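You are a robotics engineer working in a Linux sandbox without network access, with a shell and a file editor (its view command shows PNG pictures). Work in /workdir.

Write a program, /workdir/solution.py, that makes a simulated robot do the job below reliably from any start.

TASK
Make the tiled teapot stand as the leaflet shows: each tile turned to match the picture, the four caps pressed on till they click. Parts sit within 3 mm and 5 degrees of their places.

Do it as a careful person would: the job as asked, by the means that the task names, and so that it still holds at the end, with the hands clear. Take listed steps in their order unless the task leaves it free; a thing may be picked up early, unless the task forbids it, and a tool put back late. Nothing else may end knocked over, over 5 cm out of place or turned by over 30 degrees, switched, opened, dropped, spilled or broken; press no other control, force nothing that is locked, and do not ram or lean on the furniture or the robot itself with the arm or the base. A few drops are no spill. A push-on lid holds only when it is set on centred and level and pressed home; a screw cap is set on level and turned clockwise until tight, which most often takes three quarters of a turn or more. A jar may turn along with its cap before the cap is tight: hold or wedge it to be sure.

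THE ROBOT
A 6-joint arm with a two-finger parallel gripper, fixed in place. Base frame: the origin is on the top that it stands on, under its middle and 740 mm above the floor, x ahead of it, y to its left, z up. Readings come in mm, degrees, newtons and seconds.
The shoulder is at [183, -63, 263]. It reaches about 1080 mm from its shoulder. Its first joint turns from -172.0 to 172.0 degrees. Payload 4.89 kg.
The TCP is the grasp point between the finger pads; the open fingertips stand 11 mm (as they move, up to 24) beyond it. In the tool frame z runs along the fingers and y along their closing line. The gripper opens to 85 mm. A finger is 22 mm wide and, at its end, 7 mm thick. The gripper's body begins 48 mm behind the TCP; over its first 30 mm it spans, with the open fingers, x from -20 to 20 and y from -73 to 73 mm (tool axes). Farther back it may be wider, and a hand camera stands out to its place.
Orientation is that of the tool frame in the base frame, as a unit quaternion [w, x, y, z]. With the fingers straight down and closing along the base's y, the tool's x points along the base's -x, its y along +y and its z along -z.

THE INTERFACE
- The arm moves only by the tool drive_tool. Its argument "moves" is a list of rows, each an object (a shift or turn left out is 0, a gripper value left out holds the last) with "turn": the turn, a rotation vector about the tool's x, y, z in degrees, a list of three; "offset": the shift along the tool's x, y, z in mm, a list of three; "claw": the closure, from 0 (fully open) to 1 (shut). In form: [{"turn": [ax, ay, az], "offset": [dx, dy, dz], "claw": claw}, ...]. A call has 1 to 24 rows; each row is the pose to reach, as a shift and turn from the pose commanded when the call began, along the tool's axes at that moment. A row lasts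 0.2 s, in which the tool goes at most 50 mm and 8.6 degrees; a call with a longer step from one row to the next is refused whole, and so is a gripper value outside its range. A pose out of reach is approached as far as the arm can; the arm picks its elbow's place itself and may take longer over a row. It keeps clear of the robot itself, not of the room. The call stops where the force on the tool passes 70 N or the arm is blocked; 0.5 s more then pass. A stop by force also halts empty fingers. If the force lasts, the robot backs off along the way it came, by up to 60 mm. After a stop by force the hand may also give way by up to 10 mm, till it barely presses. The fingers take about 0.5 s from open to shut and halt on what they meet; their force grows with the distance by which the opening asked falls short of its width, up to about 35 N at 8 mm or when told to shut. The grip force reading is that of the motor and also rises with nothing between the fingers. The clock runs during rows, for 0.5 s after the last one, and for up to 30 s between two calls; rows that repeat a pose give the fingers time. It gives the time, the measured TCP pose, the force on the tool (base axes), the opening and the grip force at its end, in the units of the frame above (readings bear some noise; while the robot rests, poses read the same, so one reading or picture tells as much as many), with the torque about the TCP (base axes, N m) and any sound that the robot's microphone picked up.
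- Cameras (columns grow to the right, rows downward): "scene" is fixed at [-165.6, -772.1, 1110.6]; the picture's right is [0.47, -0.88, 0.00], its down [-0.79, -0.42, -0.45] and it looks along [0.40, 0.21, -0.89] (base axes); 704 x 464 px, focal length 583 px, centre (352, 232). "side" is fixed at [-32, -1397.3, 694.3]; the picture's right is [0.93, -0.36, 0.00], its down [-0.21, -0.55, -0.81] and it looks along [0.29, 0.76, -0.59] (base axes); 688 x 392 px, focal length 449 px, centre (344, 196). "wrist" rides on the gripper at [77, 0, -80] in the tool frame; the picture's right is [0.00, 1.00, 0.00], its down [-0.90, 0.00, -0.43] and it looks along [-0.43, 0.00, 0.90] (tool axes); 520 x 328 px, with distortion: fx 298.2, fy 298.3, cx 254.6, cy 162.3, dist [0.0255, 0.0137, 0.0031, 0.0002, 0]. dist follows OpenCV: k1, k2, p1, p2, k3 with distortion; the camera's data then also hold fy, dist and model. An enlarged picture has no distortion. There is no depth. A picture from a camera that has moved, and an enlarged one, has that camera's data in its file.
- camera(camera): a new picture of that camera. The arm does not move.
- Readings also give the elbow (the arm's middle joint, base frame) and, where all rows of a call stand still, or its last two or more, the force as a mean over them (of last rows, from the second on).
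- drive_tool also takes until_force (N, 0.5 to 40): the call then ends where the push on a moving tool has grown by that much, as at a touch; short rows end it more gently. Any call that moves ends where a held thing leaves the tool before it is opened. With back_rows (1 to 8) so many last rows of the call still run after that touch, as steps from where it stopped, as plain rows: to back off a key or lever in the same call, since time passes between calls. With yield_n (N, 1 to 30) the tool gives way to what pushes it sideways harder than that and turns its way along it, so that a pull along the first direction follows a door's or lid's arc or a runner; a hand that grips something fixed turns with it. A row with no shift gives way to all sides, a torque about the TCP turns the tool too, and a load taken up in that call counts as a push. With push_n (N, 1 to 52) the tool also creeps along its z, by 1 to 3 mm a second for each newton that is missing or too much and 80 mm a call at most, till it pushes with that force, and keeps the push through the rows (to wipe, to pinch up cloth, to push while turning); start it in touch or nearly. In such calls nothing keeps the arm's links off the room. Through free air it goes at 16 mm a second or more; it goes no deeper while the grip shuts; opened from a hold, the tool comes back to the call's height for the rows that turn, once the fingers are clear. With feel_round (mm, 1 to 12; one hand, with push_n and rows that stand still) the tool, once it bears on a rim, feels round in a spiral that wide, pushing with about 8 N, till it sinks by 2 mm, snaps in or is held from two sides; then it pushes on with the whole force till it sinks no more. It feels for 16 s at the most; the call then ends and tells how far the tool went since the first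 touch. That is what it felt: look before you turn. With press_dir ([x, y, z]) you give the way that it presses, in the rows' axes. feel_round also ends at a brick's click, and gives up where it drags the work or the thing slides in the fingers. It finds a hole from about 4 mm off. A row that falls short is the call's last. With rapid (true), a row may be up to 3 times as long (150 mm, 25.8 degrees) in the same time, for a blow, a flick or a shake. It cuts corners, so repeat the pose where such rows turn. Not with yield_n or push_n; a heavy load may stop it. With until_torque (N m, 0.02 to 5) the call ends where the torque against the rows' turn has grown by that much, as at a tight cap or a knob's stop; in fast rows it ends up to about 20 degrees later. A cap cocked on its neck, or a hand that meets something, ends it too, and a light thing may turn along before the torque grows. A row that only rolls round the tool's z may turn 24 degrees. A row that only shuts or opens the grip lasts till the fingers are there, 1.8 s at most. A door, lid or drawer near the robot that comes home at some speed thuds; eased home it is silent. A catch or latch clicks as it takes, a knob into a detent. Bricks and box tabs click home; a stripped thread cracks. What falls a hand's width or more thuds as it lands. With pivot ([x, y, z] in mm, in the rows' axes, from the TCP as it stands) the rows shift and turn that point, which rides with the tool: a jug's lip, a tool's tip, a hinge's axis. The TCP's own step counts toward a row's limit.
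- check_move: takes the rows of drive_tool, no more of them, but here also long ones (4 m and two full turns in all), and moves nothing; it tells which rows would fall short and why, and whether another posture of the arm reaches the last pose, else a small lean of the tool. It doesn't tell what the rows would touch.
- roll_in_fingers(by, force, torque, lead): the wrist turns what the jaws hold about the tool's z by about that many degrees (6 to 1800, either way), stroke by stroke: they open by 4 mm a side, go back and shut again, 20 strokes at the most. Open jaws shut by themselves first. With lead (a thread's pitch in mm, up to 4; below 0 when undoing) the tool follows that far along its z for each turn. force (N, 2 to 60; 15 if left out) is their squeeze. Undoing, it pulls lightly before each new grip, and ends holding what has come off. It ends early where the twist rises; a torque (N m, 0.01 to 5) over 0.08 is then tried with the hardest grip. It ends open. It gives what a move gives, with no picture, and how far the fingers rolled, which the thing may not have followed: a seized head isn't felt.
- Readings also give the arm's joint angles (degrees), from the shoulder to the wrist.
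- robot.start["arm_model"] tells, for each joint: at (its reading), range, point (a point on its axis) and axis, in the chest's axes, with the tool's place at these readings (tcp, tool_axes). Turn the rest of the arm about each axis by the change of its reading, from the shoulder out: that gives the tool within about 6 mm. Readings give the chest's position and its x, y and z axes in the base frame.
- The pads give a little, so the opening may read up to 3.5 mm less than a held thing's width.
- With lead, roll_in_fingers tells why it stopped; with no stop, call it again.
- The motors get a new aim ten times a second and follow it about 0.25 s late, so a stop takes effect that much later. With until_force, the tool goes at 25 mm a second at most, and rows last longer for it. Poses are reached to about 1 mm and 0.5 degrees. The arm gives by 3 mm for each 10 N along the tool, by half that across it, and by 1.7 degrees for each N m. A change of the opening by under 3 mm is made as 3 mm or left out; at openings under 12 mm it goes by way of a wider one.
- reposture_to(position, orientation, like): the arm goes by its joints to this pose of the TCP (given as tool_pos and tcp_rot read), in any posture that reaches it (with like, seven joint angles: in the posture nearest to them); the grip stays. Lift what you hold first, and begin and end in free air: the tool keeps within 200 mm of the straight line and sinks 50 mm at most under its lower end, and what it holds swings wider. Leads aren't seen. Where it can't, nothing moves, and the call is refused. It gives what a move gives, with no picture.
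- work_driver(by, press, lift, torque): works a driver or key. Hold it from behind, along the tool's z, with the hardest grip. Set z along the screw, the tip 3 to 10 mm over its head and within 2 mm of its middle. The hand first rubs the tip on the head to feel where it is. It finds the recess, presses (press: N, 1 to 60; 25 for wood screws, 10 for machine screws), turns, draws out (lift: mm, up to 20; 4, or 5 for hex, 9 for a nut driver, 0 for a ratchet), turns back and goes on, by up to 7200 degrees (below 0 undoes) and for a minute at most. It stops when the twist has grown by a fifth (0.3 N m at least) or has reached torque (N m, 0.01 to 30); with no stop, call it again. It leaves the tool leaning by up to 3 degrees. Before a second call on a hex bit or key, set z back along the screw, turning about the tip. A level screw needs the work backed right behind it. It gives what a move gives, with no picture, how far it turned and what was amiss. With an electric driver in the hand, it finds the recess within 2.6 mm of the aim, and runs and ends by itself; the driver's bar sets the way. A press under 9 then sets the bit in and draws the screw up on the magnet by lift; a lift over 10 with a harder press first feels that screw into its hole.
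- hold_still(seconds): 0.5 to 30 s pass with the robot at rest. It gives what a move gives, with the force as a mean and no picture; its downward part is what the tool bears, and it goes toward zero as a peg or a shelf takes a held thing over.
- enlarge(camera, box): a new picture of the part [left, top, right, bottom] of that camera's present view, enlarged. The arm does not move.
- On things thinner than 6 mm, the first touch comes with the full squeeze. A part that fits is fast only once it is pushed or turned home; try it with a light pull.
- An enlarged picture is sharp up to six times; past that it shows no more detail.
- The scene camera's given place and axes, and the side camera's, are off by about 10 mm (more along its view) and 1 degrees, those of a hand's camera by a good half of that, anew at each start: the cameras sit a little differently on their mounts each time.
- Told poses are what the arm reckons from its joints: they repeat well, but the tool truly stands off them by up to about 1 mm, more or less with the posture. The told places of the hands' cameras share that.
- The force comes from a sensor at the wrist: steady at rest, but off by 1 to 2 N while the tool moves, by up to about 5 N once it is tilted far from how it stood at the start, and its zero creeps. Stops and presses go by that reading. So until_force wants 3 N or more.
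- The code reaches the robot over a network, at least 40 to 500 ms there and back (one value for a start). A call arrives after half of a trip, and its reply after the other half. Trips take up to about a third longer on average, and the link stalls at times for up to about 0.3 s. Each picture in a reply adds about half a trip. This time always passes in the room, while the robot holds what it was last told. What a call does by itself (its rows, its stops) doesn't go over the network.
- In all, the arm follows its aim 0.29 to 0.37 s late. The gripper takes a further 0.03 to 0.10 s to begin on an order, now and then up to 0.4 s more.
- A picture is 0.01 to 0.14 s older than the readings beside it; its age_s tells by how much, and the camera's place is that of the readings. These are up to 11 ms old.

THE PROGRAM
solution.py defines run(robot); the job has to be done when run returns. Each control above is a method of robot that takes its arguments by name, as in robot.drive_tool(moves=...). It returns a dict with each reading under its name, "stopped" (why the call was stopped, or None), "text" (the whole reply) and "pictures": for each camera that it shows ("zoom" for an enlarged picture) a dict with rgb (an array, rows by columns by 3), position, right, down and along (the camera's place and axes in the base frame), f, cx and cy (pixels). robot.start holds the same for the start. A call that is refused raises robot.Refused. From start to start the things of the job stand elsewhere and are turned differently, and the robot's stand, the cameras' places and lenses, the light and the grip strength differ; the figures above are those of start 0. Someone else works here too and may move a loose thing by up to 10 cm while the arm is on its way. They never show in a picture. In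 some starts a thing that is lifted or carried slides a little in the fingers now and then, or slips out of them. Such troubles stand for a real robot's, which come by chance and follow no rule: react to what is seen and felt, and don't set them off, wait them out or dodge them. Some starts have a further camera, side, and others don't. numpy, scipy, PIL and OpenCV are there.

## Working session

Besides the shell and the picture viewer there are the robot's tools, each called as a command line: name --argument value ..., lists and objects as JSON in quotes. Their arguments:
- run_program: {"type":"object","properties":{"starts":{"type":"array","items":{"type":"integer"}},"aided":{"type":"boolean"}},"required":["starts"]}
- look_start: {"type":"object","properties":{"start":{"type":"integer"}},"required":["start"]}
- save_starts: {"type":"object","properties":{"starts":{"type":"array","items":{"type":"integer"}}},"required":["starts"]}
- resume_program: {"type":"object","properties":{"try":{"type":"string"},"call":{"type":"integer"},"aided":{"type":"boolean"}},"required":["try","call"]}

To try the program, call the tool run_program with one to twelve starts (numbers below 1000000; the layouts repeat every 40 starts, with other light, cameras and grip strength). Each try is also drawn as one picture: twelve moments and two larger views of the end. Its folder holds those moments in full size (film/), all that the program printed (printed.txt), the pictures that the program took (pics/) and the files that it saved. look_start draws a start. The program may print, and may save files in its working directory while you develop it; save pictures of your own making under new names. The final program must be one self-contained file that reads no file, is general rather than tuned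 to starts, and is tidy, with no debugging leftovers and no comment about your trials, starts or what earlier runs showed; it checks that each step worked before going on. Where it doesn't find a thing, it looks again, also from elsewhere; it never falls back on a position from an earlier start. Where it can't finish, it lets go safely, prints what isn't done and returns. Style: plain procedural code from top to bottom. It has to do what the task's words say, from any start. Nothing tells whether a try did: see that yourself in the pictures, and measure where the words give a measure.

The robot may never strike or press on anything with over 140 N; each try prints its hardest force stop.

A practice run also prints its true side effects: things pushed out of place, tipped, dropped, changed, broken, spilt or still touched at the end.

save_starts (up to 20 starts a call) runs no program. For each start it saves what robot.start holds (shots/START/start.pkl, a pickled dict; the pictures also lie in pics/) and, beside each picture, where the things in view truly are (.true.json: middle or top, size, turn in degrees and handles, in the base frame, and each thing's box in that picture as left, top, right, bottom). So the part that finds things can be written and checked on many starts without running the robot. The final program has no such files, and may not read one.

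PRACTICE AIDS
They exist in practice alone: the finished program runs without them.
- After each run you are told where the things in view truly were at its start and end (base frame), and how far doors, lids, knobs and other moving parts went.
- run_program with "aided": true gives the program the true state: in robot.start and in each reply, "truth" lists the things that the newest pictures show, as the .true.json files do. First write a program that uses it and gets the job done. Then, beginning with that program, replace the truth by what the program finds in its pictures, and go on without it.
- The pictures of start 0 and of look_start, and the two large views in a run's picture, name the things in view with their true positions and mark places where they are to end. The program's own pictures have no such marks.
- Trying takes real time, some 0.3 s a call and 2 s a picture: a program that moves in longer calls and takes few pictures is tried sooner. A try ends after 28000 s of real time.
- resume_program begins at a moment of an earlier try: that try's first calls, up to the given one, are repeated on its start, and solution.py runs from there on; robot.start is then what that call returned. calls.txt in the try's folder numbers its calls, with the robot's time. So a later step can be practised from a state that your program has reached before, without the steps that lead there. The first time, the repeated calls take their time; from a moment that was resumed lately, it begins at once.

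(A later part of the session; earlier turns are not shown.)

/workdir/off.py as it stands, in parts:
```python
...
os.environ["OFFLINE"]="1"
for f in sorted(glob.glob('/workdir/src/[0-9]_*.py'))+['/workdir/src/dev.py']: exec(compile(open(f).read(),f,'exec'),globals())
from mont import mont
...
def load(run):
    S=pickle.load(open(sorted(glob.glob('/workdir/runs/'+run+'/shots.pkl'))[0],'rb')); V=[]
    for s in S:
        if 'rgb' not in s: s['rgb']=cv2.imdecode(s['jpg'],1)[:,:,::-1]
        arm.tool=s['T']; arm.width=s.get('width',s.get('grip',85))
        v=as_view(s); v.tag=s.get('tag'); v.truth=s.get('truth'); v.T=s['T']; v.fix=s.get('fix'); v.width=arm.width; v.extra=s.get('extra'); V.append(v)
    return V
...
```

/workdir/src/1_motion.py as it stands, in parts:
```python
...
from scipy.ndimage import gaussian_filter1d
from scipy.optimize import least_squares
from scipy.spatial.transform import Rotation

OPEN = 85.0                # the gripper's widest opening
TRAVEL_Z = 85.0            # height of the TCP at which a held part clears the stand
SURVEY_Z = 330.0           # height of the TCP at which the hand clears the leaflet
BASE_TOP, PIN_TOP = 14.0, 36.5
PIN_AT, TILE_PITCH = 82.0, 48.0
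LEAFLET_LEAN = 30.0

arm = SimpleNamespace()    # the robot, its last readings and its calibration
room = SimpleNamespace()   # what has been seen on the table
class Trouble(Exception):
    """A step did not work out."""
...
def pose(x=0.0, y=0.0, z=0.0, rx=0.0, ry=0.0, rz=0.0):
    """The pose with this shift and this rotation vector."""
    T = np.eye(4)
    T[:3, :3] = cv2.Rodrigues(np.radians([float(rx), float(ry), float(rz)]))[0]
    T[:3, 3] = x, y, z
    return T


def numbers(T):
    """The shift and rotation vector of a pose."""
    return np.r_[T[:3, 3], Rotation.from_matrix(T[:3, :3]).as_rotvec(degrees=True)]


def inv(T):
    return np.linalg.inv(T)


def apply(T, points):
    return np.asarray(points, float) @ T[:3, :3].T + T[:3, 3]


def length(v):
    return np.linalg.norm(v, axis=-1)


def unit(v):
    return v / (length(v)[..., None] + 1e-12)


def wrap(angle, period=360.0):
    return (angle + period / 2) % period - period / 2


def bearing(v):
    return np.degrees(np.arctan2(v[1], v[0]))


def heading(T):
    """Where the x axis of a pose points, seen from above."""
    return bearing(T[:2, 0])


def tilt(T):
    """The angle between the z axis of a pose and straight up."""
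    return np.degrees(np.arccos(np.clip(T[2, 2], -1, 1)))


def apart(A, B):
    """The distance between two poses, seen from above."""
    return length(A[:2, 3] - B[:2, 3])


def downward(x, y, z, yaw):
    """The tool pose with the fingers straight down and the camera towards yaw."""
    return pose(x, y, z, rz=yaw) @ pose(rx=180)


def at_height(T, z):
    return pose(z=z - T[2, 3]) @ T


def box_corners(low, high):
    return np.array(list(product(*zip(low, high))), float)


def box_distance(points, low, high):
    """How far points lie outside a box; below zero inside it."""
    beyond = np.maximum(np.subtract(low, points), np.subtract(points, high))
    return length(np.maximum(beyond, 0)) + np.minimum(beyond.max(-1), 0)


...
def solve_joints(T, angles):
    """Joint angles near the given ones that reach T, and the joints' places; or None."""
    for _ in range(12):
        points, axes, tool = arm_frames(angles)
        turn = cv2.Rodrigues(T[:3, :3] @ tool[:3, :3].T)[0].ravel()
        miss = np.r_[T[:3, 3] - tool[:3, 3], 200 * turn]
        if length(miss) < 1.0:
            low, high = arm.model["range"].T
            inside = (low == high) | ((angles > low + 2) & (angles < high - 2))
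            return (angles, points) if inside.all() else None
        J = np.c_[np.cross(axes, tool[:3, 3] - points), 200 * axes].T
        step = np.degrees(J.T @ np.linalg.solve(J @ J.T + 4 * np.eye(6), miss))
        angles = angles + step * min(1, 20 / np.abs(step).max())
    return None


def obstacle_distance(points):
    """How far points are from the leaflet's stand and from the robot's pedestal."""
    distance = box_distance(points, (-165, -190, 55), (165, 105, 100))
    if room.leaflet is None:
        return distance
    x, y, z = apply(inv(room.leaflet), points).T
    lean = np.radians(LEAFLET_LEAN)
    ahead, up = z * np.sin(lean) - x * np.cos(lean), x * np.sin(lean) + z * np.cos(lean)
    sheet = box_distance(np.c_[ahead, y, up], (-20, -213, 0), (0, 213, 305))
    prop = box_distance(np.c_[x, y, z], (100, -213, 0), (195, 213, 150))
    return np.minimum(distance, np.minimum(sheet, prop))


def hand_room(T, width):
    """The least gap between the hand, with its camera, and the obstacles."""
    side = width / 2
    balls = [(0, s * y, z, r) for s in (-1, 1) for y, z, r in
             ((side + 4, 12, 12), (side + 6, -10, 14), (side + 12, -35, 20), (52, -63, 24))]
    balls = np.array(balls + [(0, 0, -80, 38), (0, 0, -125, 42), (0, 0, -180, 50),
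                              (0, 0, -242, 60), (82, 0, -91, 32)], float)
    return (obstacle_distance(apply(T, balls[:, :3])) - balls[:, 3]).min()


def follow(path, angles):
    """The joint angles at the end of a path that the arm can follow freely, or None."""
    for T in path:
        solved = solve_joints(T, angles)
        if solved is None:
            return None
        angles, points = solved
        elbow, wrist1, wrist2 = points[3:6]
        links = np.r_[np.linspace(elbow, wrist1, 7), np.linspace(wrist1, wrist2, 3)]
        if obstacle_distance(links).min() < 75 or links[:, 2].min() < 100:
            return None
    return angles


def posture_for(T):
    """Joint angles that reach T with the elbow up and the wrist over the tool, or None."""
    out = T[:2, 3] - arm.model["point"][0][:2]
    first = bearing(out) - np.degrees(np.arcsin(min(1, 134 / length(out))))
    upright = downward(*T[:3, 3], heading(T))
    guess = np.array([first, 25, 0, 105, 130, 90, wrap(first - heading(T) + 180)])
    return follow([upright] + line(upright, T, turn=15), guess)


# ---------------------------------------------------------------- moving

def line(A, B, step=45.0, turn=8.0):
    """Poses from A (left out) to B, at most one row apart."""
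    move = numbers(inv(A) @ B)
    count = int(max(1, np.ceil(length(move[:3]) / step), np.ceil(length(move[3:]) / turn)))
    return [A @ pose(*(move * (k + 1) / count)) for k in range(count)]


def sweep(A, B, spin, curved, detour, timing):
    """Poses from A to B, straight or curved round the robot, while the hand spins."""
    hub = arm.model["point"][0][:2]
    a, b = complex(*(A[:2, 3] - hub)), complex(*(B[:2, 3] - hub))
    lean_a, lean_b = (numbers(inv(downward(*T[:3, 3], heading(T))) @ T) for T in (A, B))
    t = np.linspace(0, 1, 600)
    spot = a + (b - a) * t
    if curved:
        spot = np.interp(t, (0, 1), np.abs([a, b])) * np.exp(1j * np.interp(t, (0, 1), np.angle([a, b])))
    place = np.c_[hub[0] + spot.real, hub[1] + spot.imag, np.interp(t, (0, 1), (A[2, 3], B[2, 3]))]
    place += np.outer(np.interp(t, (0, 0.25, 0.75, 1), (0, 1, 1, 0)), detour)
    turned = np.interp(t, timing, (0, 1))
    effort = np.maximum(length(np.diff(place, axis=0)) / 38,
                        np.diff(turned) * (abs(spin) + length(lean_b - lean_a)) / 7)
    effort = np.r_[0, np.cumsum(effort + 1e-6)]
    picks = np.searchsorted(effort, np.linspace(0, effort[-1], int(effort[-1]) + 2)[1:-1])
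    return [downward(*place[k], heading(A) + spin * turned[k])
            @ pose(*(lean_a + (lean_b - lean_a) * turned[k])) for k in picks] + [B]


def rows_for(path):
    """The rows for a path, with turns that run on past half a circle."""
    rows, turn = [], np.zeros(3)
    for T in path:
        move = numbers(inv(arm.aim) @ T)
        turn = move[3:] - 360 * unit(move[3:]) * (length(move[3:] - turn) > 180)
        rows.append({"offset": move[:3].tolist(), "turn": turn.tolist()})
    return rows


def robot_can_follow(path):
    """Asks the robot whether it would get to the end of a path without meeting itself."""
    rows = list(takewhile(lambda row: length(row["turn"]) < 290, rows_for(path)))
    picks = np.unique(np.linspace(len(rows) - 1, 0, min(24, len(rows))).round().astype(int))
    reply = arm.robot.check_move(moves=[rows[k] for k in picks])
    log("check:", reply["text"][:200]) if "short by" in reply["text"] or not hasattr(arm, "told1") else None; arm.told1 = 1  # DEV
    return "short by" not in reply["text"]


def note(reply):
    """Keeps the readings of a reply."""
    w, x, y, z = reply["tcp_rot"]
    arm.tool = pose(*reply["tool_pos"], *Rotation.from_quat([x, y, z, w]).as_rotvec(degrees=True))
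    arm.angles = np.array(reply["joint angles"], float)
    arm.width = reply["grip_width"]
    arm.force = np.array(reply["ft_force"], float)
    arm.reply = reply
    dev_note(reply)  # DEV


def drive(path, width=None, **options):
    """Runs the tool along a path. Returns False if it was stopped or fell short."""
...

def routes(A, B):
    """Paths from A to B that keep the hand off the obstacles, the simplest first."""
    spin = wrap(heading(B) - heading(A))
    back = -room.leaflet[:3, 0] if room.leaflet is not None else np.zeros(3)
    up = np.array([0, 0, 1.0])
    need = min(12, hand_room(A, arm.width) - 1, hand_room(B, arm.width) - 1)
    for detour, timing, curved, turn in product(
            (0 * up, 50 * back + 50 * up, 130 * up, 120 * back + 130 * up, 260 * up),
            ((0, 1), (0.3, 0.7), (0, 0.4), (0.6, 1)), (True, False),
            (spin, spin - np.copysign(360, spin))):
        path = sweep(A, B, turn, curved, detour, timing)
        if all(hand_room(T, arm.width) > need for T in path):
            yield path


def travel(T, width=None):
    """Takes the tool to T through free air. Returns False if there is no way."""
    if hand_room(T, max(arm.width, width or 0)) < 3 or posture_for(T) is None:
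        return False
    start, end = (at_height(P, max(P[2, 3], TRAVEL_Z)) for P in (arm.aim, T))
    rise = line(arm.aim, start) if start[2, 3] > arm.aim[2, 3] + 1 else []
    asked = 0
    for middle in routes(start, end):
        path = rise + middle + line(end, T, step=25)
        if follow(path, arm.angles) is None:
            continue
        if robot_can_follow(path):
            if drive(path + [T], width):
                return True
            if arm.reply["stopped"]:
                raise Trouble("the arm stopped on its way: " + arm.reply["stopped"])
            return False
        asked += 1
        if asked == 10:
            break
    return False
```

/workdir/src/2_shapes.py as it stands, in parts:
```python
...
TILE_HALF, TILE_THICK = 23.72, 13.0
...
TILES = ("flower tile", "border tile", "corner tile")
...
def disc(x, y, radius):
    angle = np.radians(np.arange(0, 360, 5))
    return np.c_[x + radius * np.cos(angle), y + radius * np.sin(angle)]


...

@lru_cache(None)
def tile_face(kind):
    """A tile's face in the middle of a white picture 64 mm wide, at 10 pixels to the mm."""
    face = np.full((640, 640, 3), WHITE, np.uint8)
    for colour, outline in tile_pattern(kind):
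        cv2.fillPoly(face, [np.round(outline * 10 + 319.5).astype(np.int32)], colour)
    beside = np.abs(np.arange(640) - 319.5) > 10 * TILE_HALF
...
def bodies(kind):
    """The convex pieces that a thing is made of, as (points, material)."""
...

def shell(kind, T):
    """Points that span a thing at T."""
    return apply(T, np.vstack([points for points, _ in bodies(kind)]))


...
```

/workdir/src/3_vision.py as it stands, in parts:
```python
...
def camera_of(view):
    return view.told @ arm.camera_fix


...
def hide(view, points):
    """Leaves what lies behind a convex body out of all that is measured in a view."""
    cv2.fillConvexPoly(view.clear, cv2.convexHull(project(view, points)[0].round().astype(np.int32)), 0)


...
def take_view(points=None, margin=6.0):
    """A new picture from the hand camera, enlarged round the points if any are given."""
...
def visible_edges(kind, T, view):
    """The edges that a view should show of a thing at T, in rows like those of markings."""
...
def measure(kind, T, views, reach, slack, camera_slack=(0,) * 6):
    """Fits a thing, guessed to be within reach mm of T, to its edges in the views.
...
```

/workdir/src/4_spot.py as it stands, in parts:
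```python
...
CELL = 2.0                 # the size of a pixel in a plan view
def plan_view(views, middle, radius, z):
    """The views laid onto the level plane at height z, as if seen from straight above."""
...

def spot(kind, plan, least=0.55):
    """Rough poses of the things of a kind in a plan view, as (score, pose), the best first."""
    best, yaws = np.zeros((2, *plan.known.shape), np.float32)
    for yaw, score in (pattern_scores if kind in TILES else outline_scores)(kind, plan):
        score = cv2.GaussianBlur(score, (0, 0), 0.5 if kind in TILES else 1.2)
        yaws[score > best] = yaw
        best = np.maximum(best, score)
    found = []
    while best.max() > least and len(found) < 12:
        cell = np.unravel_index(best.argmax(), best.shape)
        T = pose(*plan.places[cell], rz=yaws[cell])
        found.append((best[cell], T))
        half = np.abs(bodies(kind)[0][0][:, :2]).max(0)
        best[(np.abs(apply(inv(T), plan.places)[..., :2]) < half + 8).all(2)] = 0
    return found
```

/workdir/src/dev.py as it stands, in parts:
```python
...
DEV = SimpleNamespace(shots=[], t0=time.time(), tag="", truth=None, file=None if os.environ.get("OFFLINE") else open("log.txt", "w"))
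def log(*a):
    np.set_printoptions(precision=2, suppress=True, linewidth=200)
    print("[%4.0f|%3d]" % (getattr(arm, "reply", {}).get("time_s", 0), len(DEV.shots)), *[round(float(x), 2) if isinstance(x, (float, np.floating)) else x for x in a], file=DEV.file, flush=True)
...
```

```bash
cd /workdir && python - <<'E'
s=open('src/1_motion.py').read()
s=s.replace("from scipy.optimize import least_squares\n","")
a=s.index("def downward("); b=s.index("def at_height(")
s=s[:a]+'''def downward(place, yaw, lean=(0, 0, 0)):
    """The tool pose with the fingers down and the camera towards yaw, then leant over."""
    return pose(*place, *lean) @ pose(rz=yaw) @ pose(rx=180)


def yaw_and_lean(T):
    """The yaw and lean with which downward gives a tool pose."""
    lean = unit(np.cross(T[:3, 2], UP)) * (180 - tilt(T))
    return heading(pose(0, 0, 0, *-lean) @ T), lean


'''+s[b:]
s=s.replace("LEAFLET_LEAN = 30.0\n","LEAFLET_LEAN = 30.0\nUP = np.array([0.0, 0.0, 1.0])\n")
s=s.replace("for _ in range(12):\n        points, axes, tool","for _ in range(25):\n        points, axes, tool")
s=s.replace("(-20, -213, 0), (0, 213, 305)","(-20, -213, -10), (0, 213, 303)")
a=s.index("def hand_room("); b=s.index("def follow(")
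s=s[:a]+'''def hand_balls(T, width):
    """The middles and radii of balls that cover the hand; the first six are the fingers."""
    side = width / 2
    balls = [(0, s * y, z, r) for y, z, r in
             ((side + 3, 12, 11), (side + 6, -10, 14), (side + 12, -35, 20), (44, -66, 22)) for s in (-1, 1)]
    balls = np.array(balls + [(0, 0, -90, 38), (0, 0, -125, 42), (0, 0, -180, 50),
                              (0, 0, -242, 60), (82, 0, -91, 30)], float)
    return apply(T, balls[:, :3]), balls[:, 3]


def hand_room(T, width):
    """The least gap between the hand, with its camera and what it holds, and the obstacles."""
    middles, radii = hand_balls(T, width)
    gap = (obstacle_distance(middles) - radii).min()
    if arm.held:
        half = half_size(arm.held.kind)
        gap = min(gap, obstacle_distance(apply(T @ arm.held.grip, box_corners(-half, half))).min())
    return gap


def hand_height(T):
    """The height of the lowest point of the hand's body and camera."""
    middles, radii = hand_balls(T, 0)
    return (middles[6:, 2] - radii[6:]).min()


def to_easy_reach(place):
    """The level way from a place to the ring round the robot where the arm works best."""
    out = np.r_[place[:2] - arm.model["point"][0][:2], 0]
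    return 560 * unit(out) - out


'''+s[b:]
a=s.index("def posture_for("); b=s.index("# ---------------------------------------------------------------- moving")
s=s[:a]+'''def posture_for(T):
    """Joint angles that reach T with the elbow up and the wrist over the tool, or None."""
    out = apply(T, (0, 0, -242))[:2] - arm.model["point"][0][:2]
    first = bearing(out) - np.degrees(np.arcsin(min(1, 134 / length(out))))
    raised = np.degrees(np.arcsin(np.clip((length(out) - 120) / 817, 0.2, 0.95)))
    guess = [first, raised, 0, 180 - 2 * raised, 180 - raised, 90, wrap(first - yaw_and_lean(T)[0] + 180)]
    return follow([T], np.array(guess))


def can_be_at(T, width):
    return hand_room(T, width) > 3 and posture_for(T) is not None


'''+s[b:]
a=s.index("def sweep("); b=s.index("def rows_for(")
s=s[:a]+'''def sweep(A, B, spin, curved, detour, timing):
    """Poses from A to B, straight or curved round the robot, while the hand spins."""
    hub = arm.model["point"][0][:2]
    a, b = complex(*(A[:2, 3] - hub)), complex(*(B[:2, 3] - hub))
    (yaw, lean_a), (_, lean_b) = yaw_and_lean(A), yaw_and_lean(B)
    t = np.linspace(0, 1, 600)
    spot = a + (b - a) * t
    if curved:
        spot = np.interp(t, (0, 1), np.abs([a, b])) * np.exp(1j * np.interp(t, (0, 1), np.angle([a, b])))
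    place = np.c_[hub[0] + spot.real, hub[1] + spot.imag, np.interp(t, (0, 1), (A[2, 3], B[2, 3]))]
    place += np.outer(np.interp(t, (0, 0.25, 0.75, 1), (0, 1, 1, 0)), detour)
    turned = spin * np.interp(t, timing, (0, 1))
    effort = np.maximum(length(np.diff(place, axis=0)) / 38,
                        (np.abs(np.diff(turned)) + np.diff(t) * length(lean_b - lean_a)) / 7)
    effort = np.r_[0, np.cumsum(effort + 1e-6)]
    picks = np.searchsorted(effort, np.linspace(0, effort[-1], int(effort[-1]) + 2)[1:-1])
    return [downward(place[k], yaw + turned[k], lean_a + (lean_b - lean_a) * t[k]) for k in picks] + [B]


'''+s[b:]
a=s.index("def robot_can_follow("); b=s.index("def note(")
s=s[:a]+'''def robot_objection(path):
    """What the robot has against a path, such as that it would meet itself; or nothing."""
    rows = list(takewhile(lambda row: length(row["turn"]) < 290, rows_for(path)))
    picks = np.unique(np.linspace(len(rows) - 1, 0, min(24, len(rows))).round().astype(int))
    text = arm.robot.check_move(moves=[rows[k] for k in picks])["text"]
    if "short by" in text: log("check:", path[-1][:3, 3], text[text.index("("):][:260])  # DEV
    return text if "short by" in text else ""


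'''+s[b:]
a=s.index("def routes(")
s=s[:a]+'''def routes(A, B):
    """Paths from A to B that keep the hand off the obstacles, the simplest first."""
    spin = wrap(yaw_and_lean(B)[0] - yaw_and_lean(A)[0])
    back = -room.leaflet[:3, 0] if room.leaflet is not None else np.zeros(3)
    easy = unit(to_easy_reach((A[:3, 3] + B[:3, 3]) / 2))
    need = min(12, hand_room(A, arm.width) - 1, hand_room(B, arm.width) - 1)
    for detour, timing, curved, turn in product(
            (0 * UP, 50 * (back + UP), 90 * easy + 40 * UP, 130 * UP, 125 * (back + UP), 130 * easy + 260 * UP),
            ((0, 1), (0.3, 0.7), (0, 0.4), (0.6, 1)), (True, False),
            (spin, spin - np.copysign(360, spin))):
        path = sweep(A, B, turn, curved, detour, timing)
        if all(hand_room(T, arm.width) > need and hand_height(T) > 48 for T in path):
            yield path


def travel(T, width=None, onward=()):
    """Takes the tool to T through free air, if there is a way there and on through the onward poses."""
    if not can_be_at(T, max(arm.width, width or 0)):
        return False
    start, end = (pose(z=max(0, TRAVEL_Z - P[2, 3], 55 - hand_height(P))) @ P for P in (arm.aim, T))
    rise = line(arm.aim, start) if start[2, 3] > arm.aim[2, 3] + 1 else []
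    asked = 0
    for middle in routes(start, end):
        path = rise + middle + line(end, T, step=25)
        if follow([*path, *onward], arm.angles) is None:
            continue
        objection = robot_objection([*path, *onward])
        if not objection:
            if not drive(path + [T], width) and arm.reply["stopped"]:
                raise Trouble("the arm stopped on its way: " + arm.reply["stopped"])
            return arm.aim is T
        asked += 1
        if asked == (2 if "no clear posture" in objection else 20):
            break
    return False


def move(path, width=None):
    """Runs the tool along a short path that should be free."""
    if not drive(path, width):
        raise Trouble("the arm did not get there: " + (arm.reply["stopped"] or "out of reach"))


def feel_towards(T, force=5.0, step=2.0):
    """Moves slowly towards T till the tool touches something. Returns how far it fell short."""
    drive(line(arm.aim, T, step=step), until_force=force)
    return length(arm.tool[:3, 3] - T[:3, 3])
'''
open('src/1_motion.py','w').write(s)

s=open('src/2_shapes.py').read()
s=s.replace('''def shell(kind, T):''','''@lru_cache(None)
def half_size(kind):
    return np.abs(shell(kind, np.eye(4))).max(0)


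def shell(kind, T):''')
open('src/2_shapes.py','w').write(s)
s=open('src/4_spot.py').read()
s=s.replace("""        half = np.abs(bodies(kind)[0][0][:, :2]).max(0)
        best[(np.abs(apply(inv(T), plan.places)[..., :2]) < half + 8).all(2)] = 0
""","""        best[covers(kind, T, plan.places, 8)] = 0
""").replace('''def spot(kind''','''def covers(kind, T, places, margin):
    """Whether places lie within a margin of a thing at T, seen from above."""
    return (np.abs(apply(inv(pose(*T[:3, 3], rz=heading(T))), places)) < half_size(kind) + margin)[..., :2].all(-1)


def spot(kind''')
open('src/4_spot.py','w').write(s)
E
cat > src/5_look.py <<'E'


# ---------------------------------------------------------------- looking round

LEVEL = (20, 20, 0, 0, 0, 5)     # the slack of a thing that stands flat on the table
LYING_AT = {"rail": 14, "cap": 9, **dict.fromkeys(TILES, 20)}     # usual height of what is spotted


def yaws_near(yaw, step=30):
    return sorted(yaw + np.arange(-180, 180, step), key=lambda other: abs(other - yaw))


def present_yaw():
    return yaw_and_lean(arm.aim)[0]


def look_at(point, distance, yaws, sideways=0.0):
    """Brings the hand camera this far from a point, at the first yaw that the arm can get to."""
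    in_view = apply(arm.camera_mount @ arm.camera_fix, (sideways, -0.06 * distance, distance))
    axis = np.cross(UP, unit(to_easy_reach(point)))
    for lean, yaw in sorted(product((0, 10, 20, 30), enumerate(yaws)), key=lambda way: way[0] + 2.5 * way[1][0]):
        T = downward(point, yaw[1], lean * axis) @ pose(*-in_view)
        if room.leaflet is None:
            T = at_height(T, max(T[2, 3], SURVEY_Z))
        if hand_room(T, OPEN) > 10 and travel(T, None if arm.held else OPEN):
            return True
    return False


def survey():
    """Pictures of the whole work area from above; from other places at each call."""
    room.surveys += 1
    DEV.tag = "survey"  # DEV
    first = bearing(arm.aim[:3, 3] - room.middle) + 17 * room.surveys
    views = []
    for radius, turns in ((400, range(0, 360, 36)), (130, range(315, 0, -90))):
        for turn in turns:
            point = apply(pose(*room.middle, rz=first + turn), (radius, 0, 0))
            if obstacle_distance(point + 70 * UP) > -40 and look_at(point, 430, yaws_near(first + turn + 180, 45)):
                views.append(take_view())
    return views


def find_leaflet(views):
    """Finds the leaflet on its stand, which the arm has to keep clear of."""
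    rough = [T for _, T in spot("leaflet", plan_view(views, room.middle, 500, 6), 0.4)
             if apply(inv(T), room.middle)[0] < 30]
    fits = [measure("leaflet", T, views, 25, (20, 30, 1, 0, 0.5, 5)) for T in rough[:5]]
    T, quality = max(fits, key=lambda fit: fit[1], default=(None, 0))
    log("leaflet", [round(q, 2) for _, q in fits], numbers(T) if quality else None)  # DEV
    if quality < 0.25:
        raise Trouble("the leaflet is not to be seen")
    room.leaflet = T


def base_views(yaw, sideways=0.0):
    """A picture of the base from above, without what is on it or in the hand; or none."""
    DEV.tag = "base"  # DEV
    if not look_at(apply(room.base, BASE_TOP * UP), 320, yaws_near(yaw), sideways):
        return []
    view = take_view(shell("base", room.base), 15)
    for place in room.places:
        if place.seen is not None:
            hide(view, shell(place.kind, room.base @ place.seen))
    if arm.held:
        hide(view, shell(arm.held.kind, arm.tool @ arm.held.grip))
    return [view]


def measure_base(reach):
    """Measures the base from all four sides."""
    views = [view for turn in range(0, 360, 90) for view in base_views(square_yaw() + turn - turn // 1 * 0)]
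    T, quality = measure("base", room.base, views, reach, LEVEL) if views else (None, 0)
    if quality < 0.5:
        raise Trouble("the base is not to be seen")
    room.base = T


def find_base(views):
    """Finds the base. Its x axis is to point away from one who reads the leaflet."""
    fits = [measure("base", at_height(T, 0), views, 20, LEVEL, (7, 7, 7, 1, 1, 1))
            for _, T in spot("base", plan_view(views, room.middle, 450, 12), 0.5)[:1]]
    if not fits:
        raise Trouble("the base is not to be seen")
    T, away = fits[0][0], heading(room.leaflet)
    log("base", numbers(T), fits[0][1], numbers(arm.camera_fix))  # DEV
    room.base = pose(*T[:3, 3], rz=away + wrap(heading(T) - away, 90))
    room.middle = room.base[:3, 3]


def calibrate():
    """Finds how the camera sits on the hand, from pictures of the base from all sides."""
    views, first = [], square_yaw()
    for yaw in first + np.arange(0, 360, 90):
        views += base_views(yaw, -80) + base_views(yaw, 80)
        pin = apply(pose(*room.base[:3, 3], rz=yaw), (PIN_AT, PIN_AT, 25))
        DEV.tag = "pin"  # DEV
        if look_at(pin, 160, yaws_near(yaw + 45)):
            views.append(take_view(pin[None], 28))
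    for reach in (10, 2):
        T, quality = measure("base", room.base, views, reach, (20, 20, 0, 0.1, 0.1, 5), (7, 7, 7, 1, 1, 1))
        room.base = T
        log("calibrated", numbers(T), quality, numbers(arm.camera_fix), len(views))  # DEV
    if quality < 0.45:
        raise Trouble("the pictures of the base do not agree")


def square_yaw():
    """The yaw nearest to the present one that is square to the base."""
    return present_yaw() + wrap(heading(room.base) - present_yaw(), 90)


def spot_loose(kind, view, middle, radius):
    """Like spot, for the parts in a view that are not yet in the stand."""
    hide(view, shell("leaflet", room.leaflet))
    fitted = [room.base @ place.seen for place in room.places if place.seen is not None]
    return [(score, T) for score, T in spot(kind, plan_view([view], middle, radius, LYING_AT[kind]), 0.6)
            if all(apart(T, other) > 10 for other in fitted)]


def add_hint(kind, T, score):
    """Notes where a part of a kind may lie. A score of 2 is for one that has been measured."""
    rivals = [hint for hint in room.hints if hint.kind == kind and apart(hint.pose, T) < 14]
    if all(hint.score <= score for hint in rivals):
        room.hints = [hint for hint in room.hints if all(hint is not rival for rival in rivals)]
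        room.hints.append(SimpleNamespace(kind=kind, pose=T, score=score))


def gather_hints(views):
    """Notes what the survey's pictures show of loose parts and of free table."""
    room.hints = []
    wanted = {place.kind for place in room.places if place.seen is None}
    for view, kind in product(views, wanted):
        for score, T in spot_loose(kind, view, apply(camera_of(view), 400 * UP), 330):
            add_hint(kind, T, score - 0.2 * covers("base", room.base, T[:3, 3], 0))
    room.plan = plan_view(views, room.middle, 560, 0)


def ways_to_lie(kind):
    """The ways in which a part may lie, as poses from the rough one, with the slack of each."""
    if kind in TILES:
        return [(pose(0, 0, 0, *lean, 0) @ pose(z=-TILE_THICK / 2), (6, 6, 6, 10, 10, 8))
                for lean in [(0, 0), *disc(0, 0, 17)[::12]]]
    if kind == "rail":
        return [(pose(rx=roll), (8, 6, 6, 3, 3, 3)) for roll in (0, 90, 180, 270)]
    rolls = [(0, 0), (0, 180), *product(range(0, 360, 45), (40, 90, 140))]
    return [(pose(rz=yaw) @ pose(ry=roll), (5, 5, 5, *[12 if roll % 180 else 2] * 2, 0)) for yaw, roll in rolls]


def measure_loose(kind, rough, views):
    """The pose of a loose part that best explains the views, and its quality."""
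    def evidence(fit):
        return (fit[1] - 0.5) * sum(len(visible_edges(kind, fit[0], view)) for view in views)

    fits = [measure(kind, rough @ lie, views, 6, slack) for lie, slack in ways_to_lie(kind)]
    log("   lies", [(round(tilt(T)), round(q, 2), round(evidence((T, q)))) for T, q in sorted(fits, key=evidence)[::-1][:7]])  # DEV
    return max(fits, key=evidence)


def examine(kind, hint):
    """Looks closely where a part may lie. Returns its pose and the pictures, or None."""
    DEV.tag = "examine " + kind  # DEV
    yaw = present_yaw()
    if kind == "rail":
        yaw += wrap(heading(hint.pose) + 90 - yaw, 180)
    for _ in range(3 if hint.score > 0.78 else 1):
        if not look_at(hint.pose[:3, 3], 210, yaws_near(yaw), -40):
            return None
        yaw, wide = present_yaw(), take_view()
        found = spot_loose(kind, wide, hint.pose[:3, 3], 200)
        log("examine", kind, hint.pose[:3, 3], round(float(hint.score), 2), [(round(float(s), 2), round(apart(T, hint.pose))) for s, T in found])  # DEV
        if found:
            rough = max(found, key=lambda one: one[0] - min(apart(one[1], hint.pose), 40) / 200)[1]
            views = [take_view(shell(kind, rough), 22)]
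            if look_at(rough[:3, 3], 210, yaws_near(yaw), 50):
                views.append(take_view(shell(kind, rough), 22))
            T, quality = measure_loose(kind, rough, views)
            log("   ->", T[:3, 3], "yaw", heading(T), "tilt", tilt(T), "q", quality, dev_truth(kind, T))  # DEV
            if quality > 0.6:
                return T, views
        yaw += 150 if kind == "rail" else 110
    return None


def upset(T, place):
    """By what angle a part at T has to be turned over for its place."""
    return abs(tilt(T) - tilt(place.pose))


def find_part(place):
    """Finds a loose part for a place, if possible one that lies the right way up."""
    def promise(hint):
        return hint.score if hint.score < 2 or upset(hint.pose, place) < 50 else 0.78 - upset(hint.pose, place) / 1e4

    for fresh in (False, True, True):
        if fresh:
            gather_hints(survey())
        for _ in range(14):
            hints = [hint for hint in room.hints if hint.kind == place.kind
                     and not (hint.score == 2 and place.kind == "rail" and upset(hint.pose, place) > 130)]
            if not hints:
                break
            hint = max(hints, key=promise)
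            room.hints = [other for other in room.hints if other is not hint]
            found = examine(place.kind, hint)
            if found:
                add_hint(place.kind, found[0], 2)
                if hint.score == 2 or upset(found[0], place) < 50:
                    return found
    raise Trouble(f"no {place.kind} is to be found")


def greenness(plan):
    return cv2.GaussianBlur(plan.shades[..., 1] - plan.shades[..., 0], (5, 5), 1.5)


def free_spot(radius):
    """Finds a place in easy reach where the table is bare for this radius, and looks at it."""
    DEV.tag = "free"  # DEV
    places, green = room.plan.places, greenness(room.plan)
    table = np.nanmedian(green[covers("base", room.base, places, 30) & ~covers("base", room.base, places, 10)])
    space = CELL * cv2.distanceTransform(np.pad(np.uint8(green > table - 0.09), 1), cv2.DIST_L2, 5)[1:-1, 1:-1]
    headroom = obstacle_distance(places.reshape(-1, 3) + 60 * UP).reshape(space.shape)
    awkward = np.abs(length(places[..., :2] - arm.model["point"][0][:2]) - 560)
    merit = np.minimum(space, radius + 70) + 0.5 * np.minimum(headroom, 280) - 0.3 * awkward
    merit[(space < radius) | (apply(inv(room.leaflet), places)[..., 0] > -60)] = -np.inf
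    for _ in range(6):
        middle = places[np.unravel_index(merit.argmax(), merit.shape)]
        if np.isfinite(merit.max()) and look_at(middle, 200 + 1.5 * radius, yaws_near(present_yaw())):
            plan = plan_view([take_view()], middle, radius, 0)
            green = greenness(plan)[length(plan.places - middle) < radius]
            log("free spot", middle, table, np.nanmin(green), np.nanmedian(green))  # DEV
            if np.nanmin(green) > max(np.nanmedian(green), table - 0.05) - 0.12:
                return middle
        merit[length(places - middle) < 60] = -np.inf
    raise Trouble("there is no free place on the table")
E
python - <<'E'
s=open('/workdir/src/5_look.py').read()
s=s.replace("[view for turn in range(0, 360, 90) for view in base_views(square_yaw() + turn - turn // 1 * 0)]","[view for yaw in square_yaw() + np.arange(0, 360, 90) for view in base_views(yaw)]")
open('/workdir/src/5_look.py','w').write(s)
s=open('/workdir/src/1_motion.py').read()
s=s.replace("""    x, y, z = apply(inv(room.leaflet), points).T
    lean = np.radians(LEAFLET_LEAN)
    ahead, up = z * np.sin(lean) - x * np.cos(lean), x * np.sin(lean) + z * np.cos(lean)
    sheet = box_distance(np.c_[ahead, y, up], (-20, -213, -10), (0, 213, 303))
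    prop = box_distance(np.c_[x, y, z], (100, -213, 0), (195, 213, 150))
""","""    sheet = box_distance(apply(inv(room.leaflet @ pose(ry=LEAFLET_LEAN)), points), (0, -213, -10), (20, 213, 303))
    prop = box_distance(apply(inv(room.leaflet), points), (100, -213, -10), (195, 213, 150))
""")
open('/workdir/src/1_motion.py','w').write(s)
s=open('/workdir/src/dev.py').read()
s+='''def dev_truth(kind, T):
    tr = [t for t in (DEV.shots[-1].get("truth") or []) if kind in t["name"]] if DEV.shots else []
    if not tr: return ""
    t = min(tr, key=lambda t: length(t["centre"] - T[:3, 3]))
    return "| truth off %s yaw %s tilt %s" % (np.round(T[:3, 3] - t["centre"], 1), t.get("yaw"), t.get("tilt"))
'''
open('/workdir/src/dev.py','w').write(s)
E
python - <<'E'
import pickle
d=pickle.load(open('/workdir/shots/0/start.pkl','rb')); print({k:v for k,v in d['pictures']['wrist'].items() if k!='rgb'}); print(d.keys())
S=pickle.load(open('/workdir/runs/007_start0/shots.pkl','rb')); print({k:v for k,v in S[0].items() if k in('f','cx','cy')})
E
```

```text
{'position': array([-251.9, -755.7,  450.3]), 'right': array([ 6.0e-04,  1.0e+00, -1.5e-03]), 'down': array([9.029e-01, 1.000e-04, 4.299e-01]), 'along': array([ 0.4299, -0.0016, -0.9029]), 'f': 298.2, 'cx': 254.6, 'cy': 162.3, 'fy': 298.3, 'dist': array([0.0255, 0.0137, 0.0031, 0.0002, 0.    ]), 'model': 'radial', 'age_s': 0.026}
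dict_keys(['stopped', 'text', 'time_s', 'tool_pos', 'tcp_rot', 'ft_force', 'wrist_torque', 'grip_width', 'grasp_force', 'joint angles', 'elbow', 'chest position', 'chest axes', 'pictures', 'arm_model'])
{'f': 300.4, 'cx': 257.5, 'cy': 162.7}
```

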